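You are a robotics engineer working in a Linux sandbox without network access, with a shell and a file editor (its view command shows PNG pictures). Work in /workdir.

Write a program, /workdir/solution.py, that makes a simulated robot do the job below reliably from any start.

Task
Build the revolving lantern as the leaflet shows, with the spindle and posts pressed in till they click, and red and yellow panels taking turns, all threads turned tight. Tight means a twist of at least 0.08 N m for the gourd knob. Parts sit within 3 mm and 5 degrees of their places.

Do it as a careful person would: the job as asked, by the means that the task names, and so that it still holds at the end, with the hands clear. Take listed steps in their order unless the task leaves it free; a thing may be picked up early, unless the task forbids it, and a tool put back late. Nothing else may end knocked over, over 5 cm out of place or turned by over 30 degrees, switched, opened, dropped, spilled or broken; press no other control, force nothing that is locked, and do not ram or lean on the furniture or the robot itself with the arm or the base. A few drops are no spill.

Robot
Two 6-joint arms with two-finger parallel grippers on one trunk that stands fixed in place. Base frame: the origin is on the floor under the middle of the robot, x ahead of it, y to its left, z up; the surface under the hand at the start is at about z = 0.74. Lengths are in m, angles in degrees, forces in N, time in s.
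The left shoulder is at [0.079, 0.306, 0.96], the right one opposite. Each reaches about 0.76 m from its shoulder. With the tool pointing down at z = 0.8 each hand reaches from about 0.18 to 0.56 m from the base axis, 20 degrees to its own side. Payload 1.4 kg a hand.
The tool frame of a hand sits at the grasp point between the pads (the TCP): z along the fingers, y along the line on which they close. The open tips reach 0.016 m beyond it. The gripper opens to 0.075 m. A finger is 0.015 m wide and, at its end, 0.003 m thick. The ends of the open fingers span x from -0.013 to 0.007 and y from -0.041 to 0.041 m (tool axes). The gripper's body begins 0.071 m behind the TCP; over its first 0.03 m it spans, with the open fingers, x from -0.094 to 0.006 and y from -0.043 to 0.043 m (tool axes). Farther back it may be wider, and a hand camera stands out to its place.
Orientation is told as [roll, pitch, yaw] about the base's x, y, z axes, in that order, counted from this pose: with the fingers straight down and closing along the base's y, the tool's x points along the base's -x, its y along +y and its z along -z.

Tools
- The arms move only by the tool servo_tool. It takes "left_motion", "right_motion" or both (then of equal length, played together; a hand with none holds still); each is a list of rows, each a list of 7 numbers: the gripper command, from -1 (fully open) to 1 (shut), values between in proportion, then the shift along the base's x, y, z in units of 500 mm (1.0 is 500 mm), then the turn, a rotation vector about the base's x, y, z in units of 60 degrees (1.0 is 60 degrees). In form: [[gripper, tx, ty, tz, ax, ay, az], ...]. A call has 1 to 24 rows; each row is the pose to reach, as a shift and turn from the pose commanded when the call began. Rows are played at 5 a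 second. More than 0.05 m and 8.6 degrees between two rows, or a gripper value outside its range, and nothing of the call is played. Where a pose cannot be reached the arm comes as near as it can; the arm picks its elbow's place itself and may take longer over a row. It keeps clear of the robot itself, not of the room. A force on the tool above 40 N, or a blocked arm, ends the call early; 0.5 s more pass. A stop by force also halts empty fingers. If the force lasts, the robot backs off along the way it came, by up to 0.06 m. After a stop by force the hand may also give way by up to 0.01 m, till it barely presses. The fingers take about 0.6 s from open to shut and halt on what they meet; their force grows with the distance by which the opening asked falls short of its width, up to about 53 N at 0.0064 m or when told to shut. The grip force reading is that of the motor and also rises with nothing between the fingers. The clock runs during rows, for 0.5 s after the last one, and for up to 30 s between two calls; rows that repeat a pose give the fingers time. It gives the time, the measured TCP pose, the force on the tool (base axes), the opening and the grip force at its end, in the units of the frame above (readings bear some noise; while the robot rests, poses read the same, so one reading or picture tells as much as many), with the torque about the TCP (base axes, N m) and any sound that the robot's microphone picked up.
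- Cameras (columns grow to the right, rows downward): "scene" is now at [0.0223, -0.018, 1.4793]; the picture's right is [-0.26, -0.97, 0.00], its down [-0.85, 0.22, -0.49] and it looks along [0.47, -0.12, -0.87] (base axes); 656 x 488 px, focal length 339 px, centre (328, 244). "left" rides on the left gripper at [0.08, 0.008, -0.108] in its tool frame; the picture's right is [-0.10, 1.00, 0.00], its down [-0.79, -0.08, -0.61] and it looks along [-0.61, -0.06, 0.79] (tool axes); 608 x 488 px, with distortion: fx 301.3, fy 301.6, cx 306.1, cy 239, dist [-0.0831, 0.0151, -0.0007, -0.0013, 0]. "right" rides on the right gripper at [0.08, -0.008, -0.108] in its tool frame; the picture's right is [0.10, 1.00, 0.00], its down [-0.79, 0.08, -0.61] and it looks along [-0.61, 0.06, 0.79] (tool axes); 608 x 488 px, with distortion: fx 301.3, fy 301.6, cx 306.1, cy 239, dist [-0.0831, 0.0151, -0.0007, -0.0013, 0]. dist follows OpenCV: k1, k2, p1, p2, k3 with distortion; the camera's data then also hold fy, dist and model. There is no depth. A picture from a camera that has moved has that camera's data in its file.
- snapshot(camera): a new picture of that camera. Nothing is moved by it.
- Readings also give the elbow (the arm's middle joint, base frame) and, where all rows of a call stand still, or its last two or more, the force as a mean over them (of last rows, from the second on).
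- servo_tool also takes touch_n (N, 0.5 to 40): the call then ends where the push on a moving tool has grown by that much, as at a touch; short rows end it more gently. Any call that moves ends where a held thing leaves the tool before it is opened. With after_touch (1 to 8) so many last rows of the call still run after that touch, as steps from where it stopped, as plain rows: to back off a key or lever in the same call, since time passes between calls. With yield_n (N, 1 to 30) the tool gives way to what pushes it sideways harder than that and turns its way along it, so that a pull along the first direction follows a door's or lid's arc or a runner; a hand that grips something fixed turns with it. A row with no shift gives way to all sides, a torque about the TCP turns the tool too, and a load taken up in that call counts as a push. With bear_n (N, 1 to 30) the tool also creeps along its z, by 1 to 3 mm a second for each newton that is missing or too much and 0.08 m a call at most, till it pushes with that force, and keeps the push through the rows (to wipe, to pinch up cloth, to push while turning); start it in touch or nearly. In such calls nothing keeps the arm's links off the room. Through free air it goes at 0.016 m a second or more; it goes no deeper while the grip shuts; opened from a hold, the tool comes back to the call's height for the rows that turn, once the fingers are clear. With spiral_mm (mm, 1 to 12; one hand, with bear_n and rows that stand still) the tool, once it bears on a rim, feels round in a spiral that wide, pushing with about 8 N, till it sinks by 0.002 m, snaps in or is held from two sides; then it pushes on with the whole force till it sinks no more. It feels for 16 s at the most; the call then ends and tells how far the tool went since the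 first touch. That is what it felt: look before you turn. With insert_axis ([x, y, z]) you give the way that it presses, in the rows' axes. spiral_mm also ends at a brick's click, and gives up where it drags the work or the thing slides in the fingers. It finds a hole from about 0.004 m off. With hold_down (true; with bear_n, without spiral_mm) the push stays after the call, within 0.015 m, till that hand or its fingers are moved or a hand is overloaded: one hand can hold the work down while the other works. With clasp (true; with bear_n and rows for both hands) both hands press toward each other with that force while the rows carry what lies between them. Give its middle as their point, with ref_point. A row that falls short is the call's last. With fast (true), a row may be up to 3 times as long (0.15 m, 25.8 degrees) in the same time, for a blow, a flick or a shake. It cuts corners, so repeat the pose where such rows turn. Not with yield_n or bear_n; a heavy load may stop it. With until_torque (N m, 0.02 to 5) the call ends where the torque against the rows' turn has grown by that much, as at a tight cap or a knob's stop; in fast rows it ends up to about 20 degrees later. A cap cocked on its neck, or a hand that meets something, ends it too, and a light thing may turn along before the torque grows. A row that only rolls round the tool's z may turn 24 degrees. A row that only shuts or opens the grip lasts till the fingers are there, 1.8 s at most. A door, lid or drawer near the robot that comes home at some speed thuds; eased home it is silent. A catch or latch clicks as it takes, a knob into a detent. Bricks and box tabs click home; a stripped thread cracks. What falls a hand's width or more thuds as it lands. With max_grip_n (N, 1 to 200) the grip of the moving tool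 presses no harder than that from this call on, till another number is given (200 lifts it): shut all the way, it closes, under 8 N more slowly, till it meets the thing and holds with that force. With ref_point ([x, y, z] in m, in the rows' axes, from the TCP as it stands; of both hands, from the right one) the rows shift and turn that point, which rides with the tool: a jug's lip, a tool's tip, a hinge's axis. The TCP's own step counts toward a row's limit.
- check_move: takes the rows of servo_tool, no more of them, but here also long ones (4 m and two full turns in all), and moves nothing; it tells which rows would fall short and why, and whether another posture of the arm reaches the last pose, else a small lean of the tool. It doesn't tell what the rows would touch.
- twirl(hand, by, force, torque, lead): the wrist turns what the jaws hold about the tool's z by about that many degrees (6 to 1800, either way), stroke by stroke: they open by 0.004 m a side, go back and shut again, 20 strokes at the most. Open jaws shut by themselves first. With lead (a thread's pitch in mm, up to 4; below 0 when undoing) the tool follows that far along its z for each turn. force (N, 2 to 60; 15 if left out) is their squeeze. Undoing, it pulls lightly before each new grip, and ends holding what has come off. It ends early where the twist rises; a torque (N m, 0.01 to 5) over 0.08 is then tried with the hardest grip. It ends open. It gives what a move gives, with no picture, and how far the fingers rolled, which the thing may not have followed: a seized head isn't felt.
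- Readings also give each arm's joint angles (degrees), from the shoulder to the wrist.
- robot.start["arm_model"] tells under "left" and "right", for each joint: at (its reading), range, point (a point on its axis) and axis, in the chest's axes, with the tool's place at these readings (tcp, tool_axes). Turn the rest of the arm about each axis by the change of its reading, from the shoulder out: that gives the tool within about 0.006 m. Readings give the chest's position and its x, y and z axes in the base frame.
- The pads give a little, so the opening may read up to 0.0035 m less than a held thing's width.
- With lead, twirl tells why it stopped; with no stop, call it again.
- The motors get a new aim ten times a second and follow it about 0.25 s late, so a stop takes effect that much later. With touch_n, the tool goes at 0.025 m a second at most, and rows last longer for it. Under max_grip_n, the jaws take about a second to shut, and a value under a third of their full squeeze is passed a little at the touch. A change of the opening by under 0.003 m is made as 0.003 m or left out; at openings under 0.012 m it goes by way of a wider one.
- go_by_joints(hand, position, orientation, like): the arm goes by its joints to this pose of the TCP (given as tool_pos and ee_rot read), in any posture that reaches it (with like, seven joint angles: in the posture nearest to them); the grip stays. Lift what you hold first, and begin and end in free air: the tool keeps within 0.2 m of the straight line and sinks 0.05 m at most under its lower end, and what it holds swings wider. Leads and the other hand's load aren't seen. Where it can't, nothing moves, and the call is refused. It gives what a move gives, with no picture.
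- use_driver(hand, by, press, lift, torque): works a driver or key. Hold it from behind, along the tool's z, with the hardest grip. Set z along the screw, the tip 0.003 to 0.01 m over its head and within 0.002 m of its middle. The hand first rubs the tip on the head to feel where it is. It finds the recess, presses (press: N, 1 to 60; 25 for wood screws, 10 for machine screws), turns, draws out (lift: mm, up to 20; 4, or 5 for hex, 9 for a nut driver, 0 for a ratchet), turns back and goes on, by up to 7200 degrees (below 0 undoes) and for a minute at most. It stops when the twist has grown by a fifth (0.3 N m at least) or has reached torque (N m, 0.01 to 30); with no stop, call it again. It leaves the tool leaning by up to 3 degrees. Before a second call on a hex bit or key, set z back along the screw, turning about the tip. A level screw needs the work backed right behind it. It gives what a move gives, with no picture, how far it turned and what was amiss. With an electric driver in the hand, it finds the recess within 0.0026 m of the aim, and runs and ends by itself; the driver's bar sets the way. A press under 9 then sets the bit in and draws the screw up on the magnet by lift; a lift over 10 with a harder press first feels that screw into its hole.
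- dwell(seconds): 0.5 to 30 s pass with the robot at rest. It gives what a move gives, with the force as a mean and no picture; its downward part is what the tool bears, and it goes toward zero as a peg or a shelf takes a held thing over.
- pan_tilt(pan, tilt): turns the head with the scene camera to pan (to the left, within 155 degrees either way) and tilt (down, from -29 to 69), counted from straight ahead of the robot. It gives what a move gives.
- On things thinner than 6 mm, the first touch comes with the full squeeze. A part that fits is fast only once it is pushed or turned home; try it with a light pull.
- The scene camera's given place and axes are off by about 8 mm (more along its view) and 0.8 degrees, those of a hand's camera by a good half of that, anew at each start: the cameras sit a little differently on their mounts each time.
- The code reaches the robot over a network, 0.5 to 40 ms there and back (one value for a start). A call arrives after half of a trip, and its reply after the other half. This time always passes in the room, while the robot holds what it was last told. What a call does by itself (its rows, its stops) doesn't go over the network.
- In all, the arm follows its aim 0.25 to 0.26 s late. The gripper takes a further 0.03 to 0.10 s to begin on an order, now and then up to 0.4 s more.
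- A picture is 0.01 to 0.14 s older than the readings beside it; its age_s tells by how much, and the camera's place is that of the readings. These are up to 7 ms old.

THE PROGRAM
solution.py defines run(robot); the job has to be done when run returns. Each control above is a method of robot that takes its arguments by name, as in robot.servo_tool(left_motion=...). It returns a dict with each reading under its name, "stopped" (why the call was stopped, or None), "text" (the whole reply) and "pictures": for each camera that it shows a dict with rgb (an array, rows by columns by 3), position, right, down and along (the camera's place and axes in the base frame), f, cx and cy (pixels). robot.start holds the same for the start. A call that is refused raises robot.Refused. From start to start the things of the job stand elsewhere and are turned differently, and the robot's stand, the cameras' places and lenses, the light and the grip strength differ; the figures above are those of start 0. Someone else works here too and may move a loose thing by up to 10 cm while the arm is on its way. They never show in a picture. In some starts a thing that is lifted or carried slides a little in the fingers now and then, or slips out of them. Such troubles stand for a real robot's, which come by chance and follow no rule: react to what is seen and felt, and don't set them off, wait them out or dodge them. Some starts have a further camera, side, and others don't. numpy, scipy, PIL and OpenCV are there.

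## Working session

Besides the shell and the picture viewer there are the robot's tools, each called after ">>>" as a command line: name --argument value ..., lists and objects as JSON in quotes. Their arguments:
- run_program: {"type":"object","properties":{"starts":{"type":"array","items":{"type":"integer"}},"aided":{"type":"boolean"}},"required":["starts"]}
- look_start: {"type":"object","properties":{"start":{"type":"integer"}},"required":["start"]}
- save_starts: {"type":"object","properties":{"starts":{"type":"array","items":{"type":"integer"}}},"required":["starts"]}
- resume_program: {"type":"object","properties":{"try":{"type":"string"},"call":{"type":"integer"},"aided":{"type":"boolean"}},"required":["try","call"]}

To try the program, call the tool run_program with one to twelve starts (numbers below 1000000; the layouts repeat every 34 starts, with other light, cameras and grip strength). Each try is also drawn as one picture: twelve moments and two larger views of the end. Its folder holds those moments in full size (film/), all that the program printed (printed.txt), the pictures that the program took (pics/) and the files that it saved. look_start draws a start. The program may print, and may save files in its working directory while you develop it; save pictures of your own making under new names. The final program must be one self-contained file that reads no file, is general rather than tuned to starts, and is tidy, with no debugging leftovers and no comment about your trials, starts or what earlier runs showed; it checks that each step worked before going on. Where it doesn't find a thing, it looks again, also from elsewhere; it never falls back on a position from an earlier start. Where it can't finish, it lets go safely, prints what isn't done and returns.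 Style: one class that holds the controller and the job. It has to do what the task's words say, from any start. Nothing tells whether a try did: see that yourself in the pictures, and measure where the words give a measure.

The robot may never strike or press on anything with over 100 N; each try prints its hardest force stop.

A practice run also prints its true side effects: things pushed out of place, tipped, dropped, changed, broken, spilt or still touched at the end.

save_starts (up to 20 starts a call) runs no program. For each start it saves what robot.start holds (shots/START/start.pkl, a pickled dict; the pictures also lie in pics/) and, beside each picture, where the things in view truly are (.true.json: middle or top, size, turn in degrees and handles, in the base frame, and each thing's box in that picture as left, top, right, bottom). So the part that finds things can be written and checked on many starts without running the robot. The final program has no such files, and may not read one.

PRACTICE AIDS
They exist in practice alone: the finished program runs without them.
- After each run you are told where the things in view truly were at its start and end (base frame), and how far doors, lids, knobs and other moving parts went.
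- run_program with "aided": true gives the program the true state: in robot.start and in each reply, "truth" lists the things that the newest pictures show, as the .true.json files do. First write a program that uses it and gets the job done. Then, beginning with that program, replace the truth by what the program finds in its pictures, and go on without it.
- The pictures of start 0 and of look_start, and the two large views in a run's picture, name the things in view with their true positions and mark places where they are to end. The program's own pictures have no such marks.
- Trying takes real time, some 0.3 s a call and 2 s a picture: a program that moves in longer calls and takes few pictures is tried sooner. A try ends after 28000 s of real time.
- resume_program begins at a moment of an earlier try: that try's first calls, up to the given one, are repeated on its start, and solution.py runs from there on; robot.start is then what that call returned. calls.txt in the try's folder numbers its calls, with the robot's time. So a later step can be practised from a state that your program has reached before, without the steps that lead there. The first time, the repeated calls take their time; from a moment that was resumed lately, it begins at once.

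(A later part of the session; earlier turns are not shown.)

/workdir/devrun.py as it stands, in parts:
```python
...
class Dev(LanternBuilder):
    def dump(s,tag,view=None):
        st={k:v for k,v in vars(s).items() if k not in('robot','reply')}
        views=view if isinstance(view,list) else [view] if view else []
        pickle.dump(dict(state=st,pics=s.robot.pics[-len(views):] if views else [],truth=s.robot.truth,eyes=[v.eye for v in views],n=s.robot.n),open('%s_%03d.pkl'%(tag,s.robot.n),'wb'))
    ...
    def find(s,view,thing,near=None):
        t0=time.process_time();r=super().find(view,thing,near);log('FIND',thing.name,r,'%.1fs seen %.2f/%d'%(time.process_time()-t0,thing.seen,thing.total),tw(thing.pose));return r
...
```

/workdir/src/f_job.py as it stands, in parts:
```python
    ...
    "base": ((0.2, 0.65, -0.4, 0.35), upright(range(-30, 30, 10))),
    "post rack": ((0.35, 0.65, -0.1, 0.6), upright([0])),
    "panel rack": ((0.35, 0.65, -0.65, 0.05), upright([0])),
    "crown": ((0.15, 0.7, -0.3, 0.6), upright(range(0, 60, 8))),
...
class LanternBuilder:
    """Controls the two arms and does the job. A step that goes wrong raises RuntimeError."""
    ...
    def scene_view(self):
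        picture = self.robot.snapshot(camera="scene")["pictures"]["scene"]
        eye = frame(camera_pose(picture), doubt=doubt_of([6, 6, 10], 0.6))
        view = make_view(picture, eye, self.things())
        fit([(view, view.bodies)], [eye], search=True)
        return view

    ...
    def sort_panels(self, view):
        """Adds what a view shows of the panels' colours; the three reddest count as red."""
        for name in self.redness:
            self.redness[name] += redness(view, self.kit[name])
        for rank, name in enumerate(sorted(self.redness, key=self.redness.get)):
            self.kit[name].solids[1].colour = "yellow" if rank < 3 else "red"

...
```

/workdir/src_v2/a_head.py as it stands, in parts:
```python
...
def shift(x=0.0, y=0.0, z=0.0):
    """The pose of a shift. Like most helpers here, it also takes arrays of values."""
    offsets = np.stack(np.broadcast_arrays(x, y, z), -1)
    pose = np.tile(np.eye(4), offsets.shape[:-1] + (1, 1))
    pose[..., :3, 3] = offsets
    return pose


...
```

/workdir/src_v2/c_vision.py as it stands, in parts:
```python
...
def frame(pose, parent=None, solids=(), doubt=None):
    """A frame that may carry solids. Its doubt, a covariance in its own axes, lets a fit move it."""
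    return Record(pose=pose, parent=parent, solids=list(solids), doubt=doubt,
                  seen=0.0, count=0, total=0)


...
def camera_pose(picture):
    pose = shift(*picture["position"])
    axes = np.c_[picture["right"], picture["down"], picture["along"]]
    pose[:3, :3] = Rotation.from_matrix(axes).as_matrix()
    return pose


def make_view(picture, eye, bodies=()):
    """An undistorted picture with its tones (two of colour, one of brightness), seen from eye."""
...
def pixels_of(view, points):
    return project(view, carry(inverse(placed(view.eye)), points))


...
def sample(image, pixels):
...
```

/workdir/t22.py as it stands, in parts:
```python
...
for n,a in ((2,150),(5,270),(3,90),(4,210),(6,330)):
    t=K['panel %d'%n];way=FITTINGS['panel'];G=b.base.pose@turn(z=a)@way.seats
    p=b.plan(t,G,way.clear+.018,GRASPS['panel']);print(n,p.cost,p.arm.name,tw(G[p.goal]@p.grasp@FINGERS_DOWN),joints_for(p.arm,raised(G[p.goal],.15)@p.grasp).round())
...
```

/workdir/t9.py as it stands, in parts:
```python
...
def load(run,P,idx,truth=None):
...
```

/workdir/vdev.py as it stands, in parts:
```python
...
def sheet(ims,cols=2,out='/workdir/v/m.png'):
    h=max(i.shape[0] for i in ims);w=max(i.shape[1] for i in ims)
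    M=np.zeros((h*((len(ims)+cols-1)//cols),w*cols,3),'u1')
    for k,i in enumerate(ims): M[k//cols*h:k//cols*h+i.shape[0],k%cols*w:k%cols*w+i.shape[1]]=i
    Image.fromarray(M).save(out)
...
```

```bash
cd /workdir; ls shots/3 shots/3/pics; python3 -c "
import json,pickle
for c in ['scene','left','right']:
    d=json.load(open('shots/3/pics/000_%s.true.json'%c))
    print(c,[t['name'] if 'name' in t else t for t in d['things']])
print(json.dumps(d['things'][0]))
st=pickle.load(open('shots/3/start.pkl','rb'));print(st.keys())
"; cat solution.py; tail -30 runs/022*/log.txt | cut -c1-200
```

```text
shots/3:
pics
start.pkl

shots/3/pics:
000_left.json
000_left.png
000_left.true.json
000_right.json
000_right.png
000_right.true.json
000_scene.json
000_scene.png
000_scene.true.json
000_side.json
000_side.png
000_side.true.json
scene ['lantern base', 'candle ring', 'paper rotor', 'red lantern panel', 'yellow lantern panel', 'red lantern panel', 'yellow lantern panel', 'red lantern panel', 'yellow lantern panel', 'lantern crown', 'lantern spindle', 'grooved post', 'grooved post', 'grooved post', 'grooved post', 'grooved post']
left ['lantern base', 'candle ring', 'paper rotor', 'red lantern panel', 'yellow lantern panel', 'red lantern panel', 'yellow lantern panel', 'red lantern panel', 'yellow lantern panel', 'lantern crown', 'lantern spindle', 'grooved post', 'grooved post', 'grooved post', 'grooved post', 'grooved post']
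right ['lantern base', 'candle ring', 'paper rotor', 'red lantern panel', 'yellow lantern panel', 'red lantern panel', 'yellow lantern panel', 'red lantern panel', 'yellow lantern panel', 'lantern crown', 'lantern spindle', 'grooved post', 'grooved post', 'grooved post', 'grooved post', 'grooved post']
{"name": "lantern base", "centre": [0.305, -0.063, 0.756], "size": [0.232, 0.201, 0.033], "yaw": -73.0, "tilt": 0, "foot_top_z": [0.74, 0.773], "box": [494, 162, 627, 287]}
dict_keys(['stopped', 'text', 't', 'left_tool_pos', 'left_ee_rot', 'left_ft_force', 'left_moment', 'left_gripper_width', 'left_gripper_force', 'left_joint angles', 'left_elbow', 'right_tool_pos', 'right_ee_rot', 'right_ft_force', 'right_moment', 'right_gripper_width', 'right_gripper_force', 'right_joint angles', 'right_elbow', 'chest position', 'chest axes', 'head pan, tilt', 'pictures', 'arm_model'])
exec(open('/workdir/devrun.py').read())
@guarded
def run(robot):
    b=Dev.make(robot,'018*/mark_stood_*.pkl');K=b.kit;knob=K['knob'];crown=K['crown'];base=b.base
    way=FITTINGS['knob'];seats=shift(z=.1597)@way.seats
    plan=b.prepare(knob,placed(base)@seats,.03,GRASPS['knob'])
    arm,seat=plan.arm,seats[plan.goal];goal=placed(base)@seat
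    arm.grip.doubt=doubt_of([2,.3,2],[.3,.3,.3])
    b.take(knob,plan)
    def sweep(h):
        P=tool_pose(carry(placed(base)@seat,(0,0,h)),np.arange(270,-270,-2.));q=joints_for(arm,P);ok=joint_margin(q)>6
        runs=np.split(np.arange(len(P)),np.flatnonzero(np.diff(ok))+1);return P[max((r for r in runs if ok[r[0]]),key=len)]
    S=sweep(.028);log('sweep',len(S),heading(S[0]@FINGERS_DOWN),heading(S[-1]@FINGERS_DOWN))
    b.watch(arm,[arm.tool.pose,*S[::25],S[-1],S[0]],raised(goal,way.entry)[:3,3])
    seat=inverse(placed(base))@S[0]@inverse(plan.grasp);seat[:3,3]=seats[0][:3,3];seat=shift(*seat[:3,3])@turn(z=heading(seat))
    hand_at=lambda h:b.tool_for(arm,raised(placed(base)@seat,h))
    b.travel(arm,hand_at(.03));b.confirm(arm,base,watched=True)
    b.move(arm,hand_at(.019),pace=.5);b.look(arm,crown,watched=True);b.report(knob,base,seat)
    b.settle(arm,hand_at(.015),(arm.grip.pose@knob.pose)[:3,3]);b.report(knob,base,seat)
    b.move(arm,hand_at(.004),pace=.08,touching=True);b.report(knob,base,seat)
    b.look(arm,watched=True);b.report(knob,base,seat)
    h=(placed(knob)-placed(base)@seat)[2,3]
    knob.parent,knob.pose,arm.load=base,raised(seat,h),None
    def rows(P,pace): return in_steps(np.array([arm.command]+[stepped(p,arm.sag) for p in reading_for(arm,P)]),pace)
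    def see():
        knob.doubt=doubt_of([.5,.5,3],.3)
        b.look(arm,knob,watched=True);b.report(knob,base,seat);log('tool',tw(inverse(placed(base)@seat)@arm.tool.pose@FINGERS_DOWN),'base',tw(base.pose))
        return (placed(knob)-placed(base)@seat)[2,3]
    for k in range(15):
        b.set_jaws(arm,0,max_grip_n=10)
        sag=arm.sag.copy()
        done=b.servo(arm,rows(sweep(h+.022-.003),2),fast=True,until_torque=.12)
        log('lag',(step_between(arm.read,arm.command)*[[1000],[1]]).round(2).ravel(),'grip',b.reply[arm.name+'_gripper_force'])
        if not done:
            b.servo(arm,[arm.command]*3);log(b.reply['text'][:0]);arm.sag=sag
        b.set_jaws(arm,.046)
        h-=.00065
        S=sweep(max(h,0)+.022)[::-1];S=S[np.argmin([abs(wrap(heading(p)-heading(arm.tool.pose))) for p in S]):]
        R=rows(S,2.9);b.servo(arm,R+R[-1:],fast=True)
        if k%3==2 or not done: h=see()
        if not done and h<.0015: break
    b.mark('rundown')
    b.settle(arm,sweep(h+.022)[20],tolerance=.0007,tries=4)
    b.set_jaws(arm,0,max_grip_n=40)
    P=arm.command;c=carry(arm.read@inverse(arm.tool.pose),placed(knob)[:3,3])
    for a in np.arange(0,8.1,.7):
        b.servo(arm,[P@turn(z=a)]*2);log('wound',a,'turned',step_between(P,arm.read)[1].round(2),arm.joints[5].round(2))
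    b.servo(arm,[P]);b.set_jaws(arm,.046);see()
  #582 t647.9  r 1rows g0 d[0. 0. 0.] r[0. 0. 0.] -> [308.  -76.7 958.4] F[0.8, -2.2, -0.4] M[-0.01, 0.02, 0.02] w26.4 {'max_grip_n': 40} 
  #583 t648.8  r 2rows g0 d[0. 0. 0.] r[0. 0. 0.] -> [308.3 -77.2 958.6] F[-0.5, -0.1, 0.4] M[-0.01, -0.04, 0.02] w26.4  
wound 0.0 turned [0.14 0.03 0.26] -69.73
  #584 t649.7  r 2rows g0 d[0. 0. 0.] r[-0.  -0.  -0.7] -> [308.4 -77.5 958.6] F[0.4, -0.2, 0.0] M[-0.01, 0.03, 0.05] w26.4  
wound 0.7 turned [ 0.14  0.03 -0.04] -69.5
  #585 t650.6  r 2rows g0 d[0. 0. 0.] r[-0.  -0.  -0.7] -> [308.  -77.6 958.6] F[0.2, -1.0, -0.4] M[-0.02, 0.01, 0.04] w26.4  
wound 1.4 turned [ 0.14  0.03 -0.64] -68.89
  #586 t651.5  r 2rows g0 d[0. 0. 0.] r[-0.  -0.  -0.7] -> [308.5 -77.4 958.6] F[-0.7, -0.4, 0.9] M[0.01, 0.03, 0.13] w26.4  
wound 2.0999999999999996 turned [ 0.05 -0.02 -1.04] -68.51
  #587 t652.4  r 2rows g0 d[0. 0. 0.] r[-0.  -0.  -0.7] -> [308.5 -77.5 958.6] F[0.4, -1.2, -0.3] M[-0.08, 0.11, 0.18] w26.4  
wound 2.8 turned [ 0.05 -0.02 -1.34] -68.24
  #588 t653.4  r 2rows g0 d[0. 0. 0.] r[-0.  -0.  -0.7] -> [308.5 -77.5 958.6] F[-0.2, 0.0, -0.3] M[-0.03, 0.09, 0.17] w26.4  
wound 3.5 turned [ 0.1  -0.11 -1.84] -67.75
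  #589 t654.3  r 2rows g0 d[0. 0. 0.] r[-0.  -0.  -0.7] -> [308.5 -77.5 958.7] F[-0.4, -0.4, -0.2] M[-0.06, 0.08, 0.16] w26.4  
wound 4.199999999999999 turned [ 0.1  -0.11 -2.44] -67.19
  #590 t655.2  r 2rows g0 d[0. 0. 0.] r[-0.  -0.  -0.7] -> [308.5 -77.4 958.7] F[-1.2, -0.1, -0.4] M[-0.08, 0.06, 0.19] w26.4  
wound 4.8999999999999995 turned [ 0.14 -0.2  -3.25] -66.4
  #591 t656.1  r 2rows g0 d[0. 0. 0.] r[-0.  -0.  -0.7] -> [308.4 -77.2 958.6] F[0.5, -0.4, -0.3] M[-0.07, 0.1, 0.18] w26.4  
wound 5.6 turned [ 0.14 -0.2  -3.65] -66.0
  #592 t657.0  r 2rows g0 d[0. 0. 0.] r[-0.  -0.  -0.7] -> [308.5 -77.1 958.6] F[0.1, 0.5, 0.9] M[-0.05, 0.05, 0.26] w26.4  
wound 6.3 turned [-0.09 -0.2  -4.64] -64.99
  #593 t658.0  r 2rows g0 d[0. 0. 0.] r[-0.  -0.  -0.7] -> [308.4 -77.1 958.7] F[-1.5, -1.8, 0.4] M[0.02, -0.08, 0.26] w26.4  
wound 7.0 turned [-0.26 -0.06 -5.04] -64.61
  #594 t658.9  r 2rows g0 d[0. 0. 0.] r[-0.  -0.  -0.7] -> [308.3 -76.9 958.8] F[-0.6, -1.4, 0.0] M[0.0, 0.07, 0.27] w26.4  
wound 7.699999999999999 turned [-0.26 -0.06 -5.54] -64.11
  #595 t659.6  r 1rows g0 d[0. 0. 0.] r[0.4 0.  7.7] -> [308.1 -76.1 958.3] F[0.2, 1.1, 2.1] M[-0.06, 0.02, -0.16] w26.4  
  #596 t660.5  r 1rows g46 d[0. 0. 0.] r[0. 0. 0.] -> [309.  -76.4 958.6] F[0.3, 1.2, 1.1] M[0.0, -0.03, -0.04] w45.6  
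LOOK #598 right 0.47s tool[ 0.09  0.24 -0.08 -0.09  0.    0.04]  all 0.68 base:0.66/202(0.2) postrack:0.87/143(0.5) panelrack:0.90/48(0.4) knob:0.62/179(1.0)
rel knob [-0.44  0.38  1.53  0.08 -0.12  0.01] seen 0.62
tool [  -0.64    0.79   24.58   -0.16   -0.16 -103.04] base [311.37 -53.01 740.19  -0.09  -0.    42.79]
```

```bash
cd /workdir; cat > mklay.py <<'EOF'
from vdev import *
out={}
for S in range(34):
    st=pickle.load(open('shots/%d/start.pkl'%S,'rb'))
    b=LanternBuilder(Record(start=st,snapshot=lambda camera:{'pictures':{camera:st['pictures'][camera]}}))
    t0=time.time();v=b.scene_view()
    for n in ("base", "post rack", "panel rack", "crown", "rotor", "leaflet", "ring", "knob"): b.find(v,b.kit[n])
    b.sort_panels(v)
    tr={}
    for c in st['pictures']:
        for t in json.load(open('shots/%d/pics/000_%s.true.json'%(S,c)))['things']: tr.setdefault(t['name'],t)
    L={n:(t.pose.copy(),t.known,t.seen) for n,t in b.kit.items() if t.parent is None}
    s='%2d %.0fs '%(S,time.time()-t0)
    for n,m in(('base','lantern base'),('ring','candle ring'),('rotor','paper rotor'),('crown','lantern crown'),('knob','gourd knob')):
        p=L[n][0][:2,3];e=np.linalg.norm(p-tr[m]['centre'][:2])*1000 if m in tr else -1
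        s+='%s %s %.2f e%.0f | '%(n,p.round(2) if L[n][1] else None,L[n][2],e)
        if m in tr and n=='ring' and e>30: L[n]=(shift(*tr[m]['centre'][:2],TABLE),True,0)
    print(s,''.join(b.kit['panel %d'%k].solids[1].colour[0] for k in range(1,7)),[n for n in L if not L[n][1]],flush=True)
    out[S]=L
pickle.dump(out,open('layouts.pkl','wb'))
EOF
python3 mklay.py
```

```text
 0 4s base [ 0.4  -0.15] 0.80 e10 | ring [ 0.4  -0.63] 0.91 e19 | rotor [ 0.28 -0.38] 0.88 e12 | crown [0.35 0.17] 0.83 e8 | knob [ 0.36 -0.54] 1.00 e-1 |  rryyry []
 1 4s base [ 0.35 -0.05] 0.88 e9 | ring [ 0.39 -0.52] 0.85 e11 | rotor [ 0.31 -0.38] 0.92 e10 | crown [0.28 0.27] 0.86 e8 | knob [ 0.2  -0.13] 1.00 e-1 |  rryyry []
 2 4s base [ 0.36 -0.05] 0.91 e5 | ring [ 0.24 -0.39] 0.90 e6 | rotor [ 0.23 -0.25] 0.84 e3 | crown [0.27 0.23] 0.86 e4 | knob [ 0.35 -0.22] 0.81 e-1 |  yyyrrr ['panel rack']
 3 4s base [ 0.31 -0.05] 0.82 e12 | ring [ 0.39 -0.48] 0.94 e12 | rotor [ 0.33 -0.28] 0.88 e11 | crown [0.26 0.28] 0.88 e20 | knob [ 0.32 -0.41] 0.86 e-1 |  rryyry []
 4 4s base [ 0.43 -0.11] 0.84 e10 | ring [ 0.42 -0.56] 0.93 e12 | rotor [ 0.34 -0.43] 0.87 e11 | crown [0.29 0.24] 0.82 e8 | knob [ 0.36 -0.3 ] 0.97 e-1 |  rryyry []
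 5 4s base [ 0.37 -0.03] 0.89 e19 | ring [ 0.36 -0.49] 0.95 e20 | rotor [ 0.36 -0.24] 0.88 e19 | crown [0.28 0.27] 0.87 e19 | knob [ 0.26 -0.42] 0.89 e-1 |  rryyry []
 6 4s base [ 0.36 -0.09] 0.84 e30 | ring [ 0.3  -0.45] 0.95 e30 | rotor [ 0.3 -0.3] 0.90 e29 | crown [0.25 0.18] 0.88 e32 | knob [ 0.26 -0.51] 1.00 e-1 |  rryyry []
 7 4s base [ 0.37 -0.04] 0.90 e9 | ring [ 0.41 -0.52] 0.90 e9 | rotor [ 0.25 -0.25] 0.87 e8 | crown [0.27 0.25] 0.83 e10 | knob [ 0.37 -0.31] 0.89 e-1 |  rryyry []
 8 4s base [ 0.35 -0.05] 0.88 e7 | ring [ 0.26 -0.49] 0.86 e9 | rotor [ 0.32 -0.27] 0.88 e6 | crown [0.25 0.23] 0.92 e12 | knob [ 0.33 -0.47] 0.94 e-1 |  rryyry []
 9 4s base [ 0.45 -0.09] 0.84 e22 | ring [ 0.35 -0.42] 0.87 e23 | rotor [ 0.27 -0.27] 0.88 e20 | crown [0.35 0.19] 0.82 e19 | knob [ 0.64 -0.29] 1.00 e-1 |  rryyry []
10 4s base [0.44 0.01] 0.82 e15 | ring [ 0.28 -0.43] 0.93 e19 | rotor [ 0.33 -0.31] 0.86 e17 | crown [0.34 0.28] 0.84 e12 | knob None 0.59 e-1 |  rryyry ['knob']
11 4s base [ 0.36 -0.05] 0.88 e4 | ring [ 0.47 -0.55] 0.85 e11 | rotor [ 0.28 -0.26] 0.87 e8 | crown None 0.91 e377 | knob [ 0.38 -0.36] 0.69 e-1 |  rryyry ['crown']
12 4s base [ 0.41 -0.16] 0.83 e15 | ring [ 0.31 -0.63] 0.71 e13 | rotor [ 0.46 -0.67] 0.77 e15 | crown [0.28 0.14] 0.85 e14 | knob [ 0.37 -0.32] 1.00 e-1 |  rryyry []
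13 4s base [ 0.37 -0.05] 0.86 e5 | ring [ 0.4 -0.5] 0.89 e8 | rotor [ 0.31 -0.24] 0.90 e6 | crown [0.26 0.22] 0.91 e4 | knob [ 0.25 -0.37] 0.91 e-1 |  rryyry []
14 4s base [ 0.42 -0.05] 0.87 e7 | ring [ 0.6  -0.15] 0.82 e9 | rotor [ 0.31 -0.26] 0.83 e6 | crown [0.31 0.21] 0.90 e5 | knob [ 0.46 -0.35] 0.95 e-1 |  rryyry []
15 4s base [ 0.37 -0.1 ] 0.84 e6 | ring [ 0.4  -0.57] 0.92 e5 | rotor [ 0.27 -0.33] 0.92 e5 | crown [0.29 0.19] 0.86 e9 | knob [ 0.38 -0.49] 0.83 e-1 |  rryyry []
16 4s base [ 0.41 -0.03] 0.89 e8 | ring [ 0.26 -0.48] 0.91 e11 | rotor [ 0.31 -0.3 ] 0.82 e8 | crown [0.33 0.27] 0.82 e7 | knob [ 0.58 -0.47] 0.78 e-1 |  yyyrrr ['panel rack']
17 4s base [ 0.41 -0.06] 0.89 e10 | ring [ 0.59 -0.1 ] 0.87 e14 | rotor [ 0.32 -0.24] 0.91 e9 | crown [0.33 0.23] 0.90 e12 | knob [ 0.39 -0.38] 0.82 e-1 |  rryyry []
18 4s base [0.35 0.03] 0.89 e20 | ring [ 0.35 -0.51] 0.87 e12 | rotor [ 0.31 -0.22] 0.89 e16 | crown [0.35 0.33] 0.84 e24 | knob [ 0.33 -0.4 ] 0.96 e-1 |  rryyry []
19 4s base [ 0.35 -0.15] 0.81 e7 | ring [ 0.32 -0.48] 0.89 e10 | rotor [ 0.24 -0.34] 0.82 e9 | crown [0.32 0.14] 0.87 e6 | knob [ 0.33 -0.56] 0.70 e-1 |  rryyry []
20 4s base [ 0.38 -0.04] 0.88 e5 | ring [ 0.36 -0.45] 0.85 e6 | rotor [ 0.25 -0.25] 0.89 e5 | crown [0.31 0.28] 0.89 e4 | knob [ 0.35 -0.22] 0.96 e-1 |  rryyry []
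21 4s base [0.36 0.  ] 0.84 e11 | ring None 0.07 e748 | rotor [ 0.33 -0.37] 0.85 e14 | crown [0.37 0.33] 0.83 e9 | knob [ 0.36 -0.19] 0.86 e-1 |  rryyry []
22 4s base [ 0.41 -0.04] 0.84 e7 | ring [ 0.4  -0.44] 0.86 e13 | rotor [ 0.37 -0.25] 0.79 e6 | crown [0.36 0.27] 0.81 e11 | knob [ 0.22 -0.4 ] 0.95 e-1 |  rryyry []
23 4s base [ 0.37 -0.04] 0.91 e10 | ring None 0.10 e-1 | rotor [ 0.29 -0.26] 0.95 e13 | crown [0.29 0.25] 0.90 e12 | knob [ 0.38 -0.4 ] 0.96 e-1 |  rryyry ['ring']
24 4s base [ 0.34 -0.04] 0.87 e16 | ring [ 0.66 -0.38] 0.89 e26 | rotor [ 0.34 -0.26] 0.88 e18 | crown [0.33 0.27] 0.81 e14 | knob [ 0.4  -0.43] 0.78 e-1 |  rryyry []
25 4s base [ 0.38 -0.  ] 0.86 e7 | ring [ 0.31 -0.35] 0.92 e14 | rotor [ 0.35 -0.22] 0.89 e11 | crown [0.34 0.32] 0.87 e6 | knob None 1.00 e-1 |  rryyry ['knob']
26 4s base [ 0.4  -0.01] 0.84 e3 | ring None 0.10 e764 | rotor [ 0.28 -0.26] 0.83 e7 | crown [0.34 0.3 ] 0.87 e4 | knob [ 0.28 -0.37] 0.82 e-1 |  rryyry []
27 4s base [ 0.37 -0.04] 0.87 e12 | ring [ 0.34 -0.48] 0.93 e16 | rotor [ 0.28 -0.26] 0.87 e13 | crown [0.32 0.23] 0.81 e11 | knob None 0.27 e-1 |  rryyry ['knob']
28 4s base [ 0.39 -0.03] 0.73 e9 | ring [ 0.32 -0.45] 0.90 e14 | rotor [ 0.28 -0.25] 0.85 e9 | crown [0.27 0.26] 0.86 e10 | knob [ 0.27 -0.41] 0.96 e-1 |  rryyry []
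29 4s base [ 0.41 -0.06] 0.86 e3 | ring [ 0.35 -0.39] 0.89 e4 | rotor [ 0.29 -0.26] 0.89 e4 | crown [0.3  0.26] 0.86 e2 | knob [ 0.35 -0.48] 0.95 e-1 |  rryyry []
30 3s base [0.41 0.07] 0.84 e11 | ring None 0.09 e644 | rotor [ 0.34 -0.23] 0.88 e16 | crown [0.31 0.33] 0.82 e6 | knob [ 0.43 -0.35] 0.84 e-1 |  rryyry []
31 4s base [ 0.43 -0.01] 0.80 e9 | ring [ 0.43 -0.47] 0.92 e13 | rotor [ 0.34 -0.28] 0.86 e11 | crown [0.35 0.3 ] 0.83 e9 | knob [ 0.29 -0.48] 0.86 e-1 |  rryyry []
32 3s base [ 0.29 -0.09] 0.86 e7 | ring [ 0.45 -0.57] 0.94 e13 | rotor [ 0.32 -0.44] 0.74 e9 | crown [0.28 0.22] 0.90 e4 | knob [ 0.55 -0.14] 0.76 e-1 |  yyyrrr ['panel rack']
33 3s base [0.36 0.01] 0.85 e14 | ring [ 0.37 -0.4 ] 0.90 e13 | rotor [ 0.32 -0.24] 0.90 e13 | crown [0.32 0.31] 0.83 e13 | knob None 1.00 e-1 |  rryyry ['knob']
```

```bash
cd /workdir; cat > t26.py <<'EOF'
from vdev import *
zs=[]
for S in list(range(34))+list(range(1001,1021)):
    t=json.load(open('shots/%d/pics/000_scene.true.json'%S))['things'];zs.append(t[0]['foot_top_z'][0])
    st=pickle.load(open('shots/%d/start.pkl'%S,'rb'))
    b=LanternBuilder(Record(start=st,snapshot=lambda camera:{'pictures':{camera:st['pictures'][camera]}}))
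    v=b.scene_view();s='%4d '%S
    import vdev
    loc=vdev.locate;last=[]
    def spy(*a): r=loc(*a);last[:]=r;return r
    vdev.locate=spy
    for n in ("base", "post rack", "panel rack", "crown", "rotor", "leaflet", "ring", "knob"):
        r=b.find(v,b.kit[n]);s+='%s%s %.2f/%.2f/%d '%(n[:2]+n[-1],'' if r else '!',last[0][0],b.kit[n].seen,b.kit[n].total)
    vdev.locate=loc
    print(s,flush=True)
print(set(zs))
EOF
python3 t26.py
```

```text
   0 bae 0.66/0.80/281 pok 0.64/0.95/83 pak 0.35/0.48/50 crn 0.52/0.83/380 ror 0.63/0.88/58 let 0.55/0.37/203 rig 0.43/0.91/40 knb 0.52/1.00/30 
   1 bae 0.72/0.88/203 pok 0.69/0.97/62 pak 0.34/0.69/42 crn 0.40/0.86/293 ror 0.63/0.92/32 let 0.56/0.38/177 rig 0.42/0.85/32 knb 0.34/1.00/18 
   2 bae 0.71/0.91/213 pok 0.68/0.99/67 pak! 0.22/0.27/44 crn 0.39/0.86/311 ror 0.52/0.84/43 let 0.52/0.39/153 rig 0.53/0.90/38 knb 0.50/0.81/15 
   3 bae 0.68/0.82/203 pok 0.67/0.88/66 pak 0.38/0.64/45 crn 0.33/0.88/269 ror 0.65/0.88/39 let 0.57/0.29/163 rig 0.47/0.94/35 knb 0.46/0.86/23 
   4 bae 0.60/0.84/257 pok 0.74/1.00/82 pak 0.39/0.63/51 crn 0.49/0.82/377 ror 0.58/0.87/42 let 0.60/0.37/197 rig 0.49/0.93/42 knb 0.49/0.97/27 
   5 bae 0.68/0.89/234 pok 0.75/0.97/76 pak 0.35/0.65/49 crn 0.45/0.87/338 ror 0.57/0.88/50 let 0.56/0.36/183 rig 0.44/0.95/39 knb 0.53/0.89/24 
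   6 bae 0.62/0.84/241 pok 0.73/1.00/78 pak 0.22/0.60/45 crn 0.36/0.88/299 ror 0.65/0.90/48 let 0.55/0.32/171 rig 0.46/0.95/41 knb 0.48/1.00/24 
   7 bae 0.73/0.90/239 pok 0.66/0.99/74 pak 0.32/0.59/49 crn 0.35/0.83/316 ror 0.63/0.87/52 let 0.56/0.39/188 rig 0.52/0.90/39 knb 0.49/0.89/19 
   8 bae 0.78/0.88/211 pok 0.66/0.86/64 pak 0.48/0.60/42 crn 0.31/0.92/267 ror 0.63/0.88/42 let 0.60/0.35/144 rig 0.45/0.86/37 knb 0.46/0.94/18 
   9 bae 0.64/0.84/263 pok 0.63/0.97/76 pak 0.37/0.65/51 crn 0.51/0.82/353 ror 0.65/0.88/46 let 0.48/0.31/179 rig 0.51/0.87/43 knb 0.25/1.00/13 
  10 bae 0.63/0.82/259 pok 0.72/0.96/71 pak 0.37/0.63/52 crn 0.45/0.84/331 ror 0.63/0.86/54 let 0.49/0.36/165 rig 0.53/0.93/43 knb! 0.13/0.59/15 
  11 bae 0.55/0.88/200 pok 0.33/0.88/56 pak 0.32/0.66/44 crn! 0.10/0.91/170 ror 0.27/0.87/31 let 0.26/0.63/149 rig 0.36/0.85/34 knb 0.24/0.69/20 
  12 bae 0.58/0.83/211 pok 0.75/0.99/73 pak 0.43/0.63/41 crn 0.35/0.85/329 ror 0.52/0.77/48 let 0.60/0.34/163 rig 0.35/0.71/35 knb 0.45/1.00/24 
  13 bae 0.69/0.86/189 pok 0.64/0.81/59 pak 0.23/0.36/42 crn 0.31/0.91/243 ror 0.67/0.90/39 let 0.57/0.33/174 rig 0.38/0.89/37 knb 0.41/0.91/18 
  14 bae 0.68/0.87/203 pok 0.66/0.98/53 pak 0.38/0.67/42 crn 0.42/0.90/282 ror 0.60/0.83/35 let 0.56/0.38/130 rig 0.47/0.82/28 knb 0.43/0.95/15 
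  15 bae 0.65/0.84/253 pok 0.71/0.99/76 pak 0.37/0.61/49 crn 0.43/0.86/353 ror 0.68/0.92/48 let 0.62/0.35/203 rig 0.48/0.92/39 knb 0.49/0.83/26 
  16 bae 0.64/0.89/212 pok 0.69/0.97/64 pak! 0.17/0.42/38 crn 0.43/0.82/320 ror 0.64/0.82/46 let 0.58/0.37/147 rig 0.45/0.91/35 knb 0.41/0.78/23 
  17 bae 0.72/0.89/217 pok 0.68/0.98/61 pak 0.24/0.52/46 crn 0.53/0.90/307 ror 0.60/0.91/40 let 0.52/0.30/164 rig 0.49/0.87/32 knb 0.41/0.82/23 
  18 bae 0.73/0.89/206 pok 0.67/1.00/54 pak 0.39/0.65/40 crn 0.43/0.84/289 ror 0.61/0.89/47 let 0.53/0.40/148 rig 0.50/0.87/37 knb 0.48/0.96/21 
  19 bae 0.71/0.81/217 pok 0.72/0.91/67 pak 0.23/0.65/40 crn 0.43/0.87/309 ror 0.56/0.82/41 let 0.59/0.38/150 rig 0.42/0.89/34 knb 0.44/0.70/24 
  20 bae 0.67/0.88/217 pok 0.67/0.92/62 pak 0.24/0.60/42 crn 0.52/0.89/310 ror 0.62/0.89/42 let 0.47/0.42/138 rig 0.39/0.85/33 knb 0.46/0.96/18 
  21 bae 0.77/0.84/271 pok 0.67/0.92/74 pak 0.39/0.63/59 crn 0.52/0.83/336 ror 0.63/0.85/60 let 0.57/0.29/181 rig! 0.26/0.07/49 knb 0.53/0.86/19 
  22 bae 0.72/0.84/220 pok 0.63/0.94/64 pak 0.41/0.57/46 crn 0.45/0.81/302 ror 0.61/0.79/47 let 0.58/0.29/190 rig 0.49/0.86/35 knb 0.46/0.95/23 
  23 bae 0.73/0.91/213 pok 0.74/0.98/61 pak 0.25/0.52/48 crn 0.40/0.90/297 ror 0.60/0.95/41 let 0.50/0.26/190 rig! 0.31/0.10/38 knb 0.47/0.96/22 
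  24 bae 0.72/0.87/272 pok 0.66/0.96/72 pak 0.40/0.49/55 crn 0.42/0.81/357 ror 0.60/0.88/43 let 0.58/0.30/210 rig 0.41/0.89/38 knb 0.50/0.78/37 
  25 bae 0.67/0.86/228 pok 0.64/0.98/65 pak 0.37/0.65/48 crn 0.46/0.87/303 ror 0.63/0.89/33 let 0.54/0.29/157 rig 0.53/0.92/38 knb! 0.19/1.00/20 
  26 bae 0.68/0.84/205 pok 0.57/0.96/57 pak 0.34/0.60/50 crn 0.42/0.87/298 ror 0.62/0.83/46 let 0.57/0.40/137 rig! 0.29/0.10/47 knb 0.52/0.82/21 
  27 bae 0.77/0.87/272 pok 0.73/1.00/81 pak 0.32/0.48/52 crn 0.50/0.81/380 ror 0.63/0.87/51 let 0.52/0.28/206 rig 0.43/0.93/43 knb! 0.13/0.27/26 
  28 bae 0.72/0.73/238 pok 0.71/0.91/69 pak 0.29/0.53/49 crn 0.44/0.86/306 ror 0.62/0.85/40 let 0.56/0.29/180 rig 0.45/0.90/41 knb 0.49/0.96/24 
  29 bae 0.63/0.86/219 pok 0.73/0.94/65 pak 0.29/0.57/46 crn 0.49/0.86/306 ror 0.63/0.89/43 let 0.45/0.16/171 rig 0.45/0.89/38 knb 0.43/0.95/21 
  30 bae 0.68/0.84/197 pok 0.65/0.87/53 pak 0.39/0.59/44 crn 0.42/0.82/302 ror 0.68/0.88/33 let 0.47/0.34/148 rig! 0.31/0.09/45 knb 0.42/0.84/16 
  31 bae 0.65/0.80/214 pok 0.66/0.94/62 pak 0.40/0.67/46 crn 0.39/0.83/304 ror 0.64/0.86/42 let 0.49/0.37/150 rig 0.50/0.92/37 knb 0.52/0.86/24 
  32 bae 0.70/0.86/210 pok 0.64/0.92/63 pak! 0.19/0.54/41 crn 0.35/0.90/300 ror 0.59/0.74/39 let 0.59/0.36/183 rig 0.42/0.94/36 knb 0.38/0.76/24 
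  33 bae 0.71/0.85/239 pok 0.70/0.95/65 pak 0.40/0.63/51 crn 0.43/0.83/318 ror 0.63/0.90/43 let 0.46/0.32/194 rig 0.52/0.90/39 knb! 0.14/1.00/10 
1001 bae 0.64/0.88/193 pok 0.75/0.92/64 pak 0.40/0.63/41 crn 0.47/0.93/295 ror 0.61/0.96/30 let 0.57/0.35/148 rig 0.43/0.90/30 knb 0.44/0.90/18 
1002 bae 0.71/0.84/204 pok 0.73/0.97/64 pak 0.44/0.61/46 crn 0.50/0.83/298 ror 0.64/0.80/38 let 0.56/0.42/186 rig 0.46/0.91/35 knb 0.45/0.78/26 
1003 bae 0.68/0.88/226 pok 0.70/1.00/63 pak 0.45/0.63/49 crn 0.47/0.82/293 ror 0.65/0.93/34 let 0.56/0.47/174 rig 0.48/0.94/33 knb 0.50/0.71/24 
1004 bae 0.63/0.92/235 pok 0.65/0.97/61 pak 0.38/0.64/47 crn 0.50/0.84/307 ror 0.62/0.89/51 let 0.55/0.37/146 rig 0.39/0.95/49 knb 0.43/0.96/26 
1005 bae 0.67/0.85/250 pok 0.68/1.00/78 pak 0.26/0.58/48 crn 0.50/0.81/355 ror 0.58/0.92/42 let 0.57/0.42/180 rig 0.44/0.88/40 knb 0.49/0.96/29 
1006 bae 0.69/0.86/230 pok 0.71/0.94/65 pak 0.26/0.67/48 crn 0.41/0.83/314 ror 0.65/0.95/51 let 0.52/0.40/163 rig 0.46/0.87/40 knb 0.43/0.89/24 
1007 bae 0.72/0.83/234 pok 0.65/0.98/65 pak 0.42/0.63/49 crn 0.44/0.79/310 ror 0.63/0.88/44 let 0.54/0.35/174 rig! 0.28/0.04/50 knb 0.48/1.00/25 
1008 bae 0.68/0.76/220 pok 0.63/0.92/59 pak! 0.20/0.29/45 crn 0.38/0.83/285 ror 0.62/0.77/46 let 0.53/0.26/153 rig 0.38/0.83/35 knb 0.42/0.96/26 
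1009 bae 0.69/0.73/244 pok 0.62/0.92/75 pak 0.34/0.51/53 crn 0.48/0.82/363 ror 0.62/0.94/46 let 0.56/0.28/177 rig! 0.30/0.17/46 knb 0.44/1.00/23 
1010 bae 0.73/0.82/229 pok 0.65/0.95/63 pak 0.37/0.64/47 crn 0.41/0.80/301 ror 0.66/0.85/46 let 0.56/0.29/159 rig 0.35/0.97/45 knb 0.44/0.92/23 
1011 bae 0.73/0.85/200 pok 0.58/0.89/54 pak 0.44/0.61/46 crn 0.37/0.83/274 ror 0.63/0.87/42 let 0.56/0.38/159 rig 0.52/0.85/39 knb! 0.11/0.69/15 
1012 bae 0.72/0.81/203 pok 0.59/0.89/55 pak 0.42/0.67/48 crn 0.38/0.86/282 ror 0.59/0.87/45 let 0.55/0.32/159 rig! 0.27/0.10/53 knb 0.52/0.90/29 
1013 bae 0.71/0.88/261 pok 0.70/0.97/77 pak 0.21/0.43/51 crn 0.50/0.81/367 ror 0.62/0.94/52 let 0.49/0.24/211 rig 0.46/0.87/44 knb! 0.14/0.42/25 
1014 bae 0.74/0.89/251 pok 0.63/0.99/73 pak 0.26/0.54/54 crn 0.34/0.84/338 ror 0.59/0.94/46 let 0.51/0.29/177 rig 0.48/0.87/45 knb 0.48/0.96/18 
1015 bae 0.64/0.83/211 pok 0.63/0.86/64 pak 0.32/0.59/44 crn 0.34/0.87/302 ror 0.64/0.83/40 let 0.44/0.22/156 rig 0.43/0.85/34 knb 0.36/0.80/25 
1016 bae 0.69/0.84/226 pok 0.65/0.92/61 pak 0.36/0.64/53 crn 0.40/0.83/319 ror 0.62/0.93/49 let 0.47/0.33/156 rig! 0.31/0.10/48 knb 0.48/0.96/28 
1017 bae 0.63/0.80/217 pok 0.67/0.94/62 pak 0.21/0.46/50 crn 0.39/0.80/301 ror 0.67/0.89/42 let 0.46/0.34/153 rig 0.40/0.92/36 knb 0.44/0.89/29 
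1018 bae 0.68/0.86/221 pok 0.72/0.90/72 pak 0.23/0.40/43 crn 0.42/0.86/336 ror 0.61/0.88/39 let 0.57/0.34/165 rig! 0.34/0.15/36 knb 0.40/0.90/24 
1019 bae 0.71/0.90/220 pok 0.68/0.95/61 pak 0.37/0.57/51 crn 0.40/0.84/308 ror 0.61/0.87/54 let 0.47/0.35/177 rig 0.53/0.90/40 knb! 0.12/0.39/23 
1020 bae 0.65/0.83/236 pok 0.67/0.99/69 pak 0.37/0.50/46 crn 0.47/0.82/330 ror 0.67/0.85/45 let 0.58/0.28/194 rig 0.42/0.89/37 knb 0.48/0.77/21 
{0.74}
```

```bash
cd /workdir; python3 -c "
from vdev import *
ims=[]
for S in (11,45,10,25):
    if S==45: S=1031-34*1+34-34+0 if False else 1003
    st=pickle.load(open('shots/%d/start.pkl'%S,'rb'));p=st['pictures']['scene'];ims.append(p['rgb'])
    v=make_view(p,frame(camera_pose(p)));px=pixels_of(v,np.array([[.25,0.05,.74],[.2,-.5,.74],[.6,.4,.74],[.62,-.55,.74]]));print(S,sample(v.tones,px).round(2).tolist())
sheet(ims,2)
"
```

```text
11 [[-0.2199999988079071, -0.1599999964237213, 5.139999866485596], [-0.23000000417232513, -0.15000000596046448, 5.059999942779541], [-0.25999999046325684, -0.17000000178813934, 5.320000171661377], [-0.23000000417232513, -0.15000000596046448, 4.96999979019165]]
1003 [[-0.10999999940395355, -0.10999999940395355, 5.070000171661377], [-0.11999999731779099, -0.07999999821186066, 4.949999809265137], [0.1899999976158142, 0.33000001311302185, 4.260000228881836], [-0.10000000149011612, -0.07999999821186066, 4.860000133514404]]
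10 [[-0.11999999731779099, -0.10999999940395355, 5.070000171661377], [-0.11999999731779099, -0.07999999821186066, 4.900000095367432], [0.10000000149011612, 0.17000000178813934, 4.75], [-0.14000000059604645, -0.07999999821186066, 4.96999979019165]]
25 [[-0.11999999731779099, -0.10999999940395355, 5.079999923706055], [-0.10999999940395355, -0.07000000029802322, 4.889999866485596], [-0.009999999776482582, 0.03999999910593033, 4.96999979019165], [-0.14000000059604645, -0.09000000357627869, 4.980000019073486]]
```

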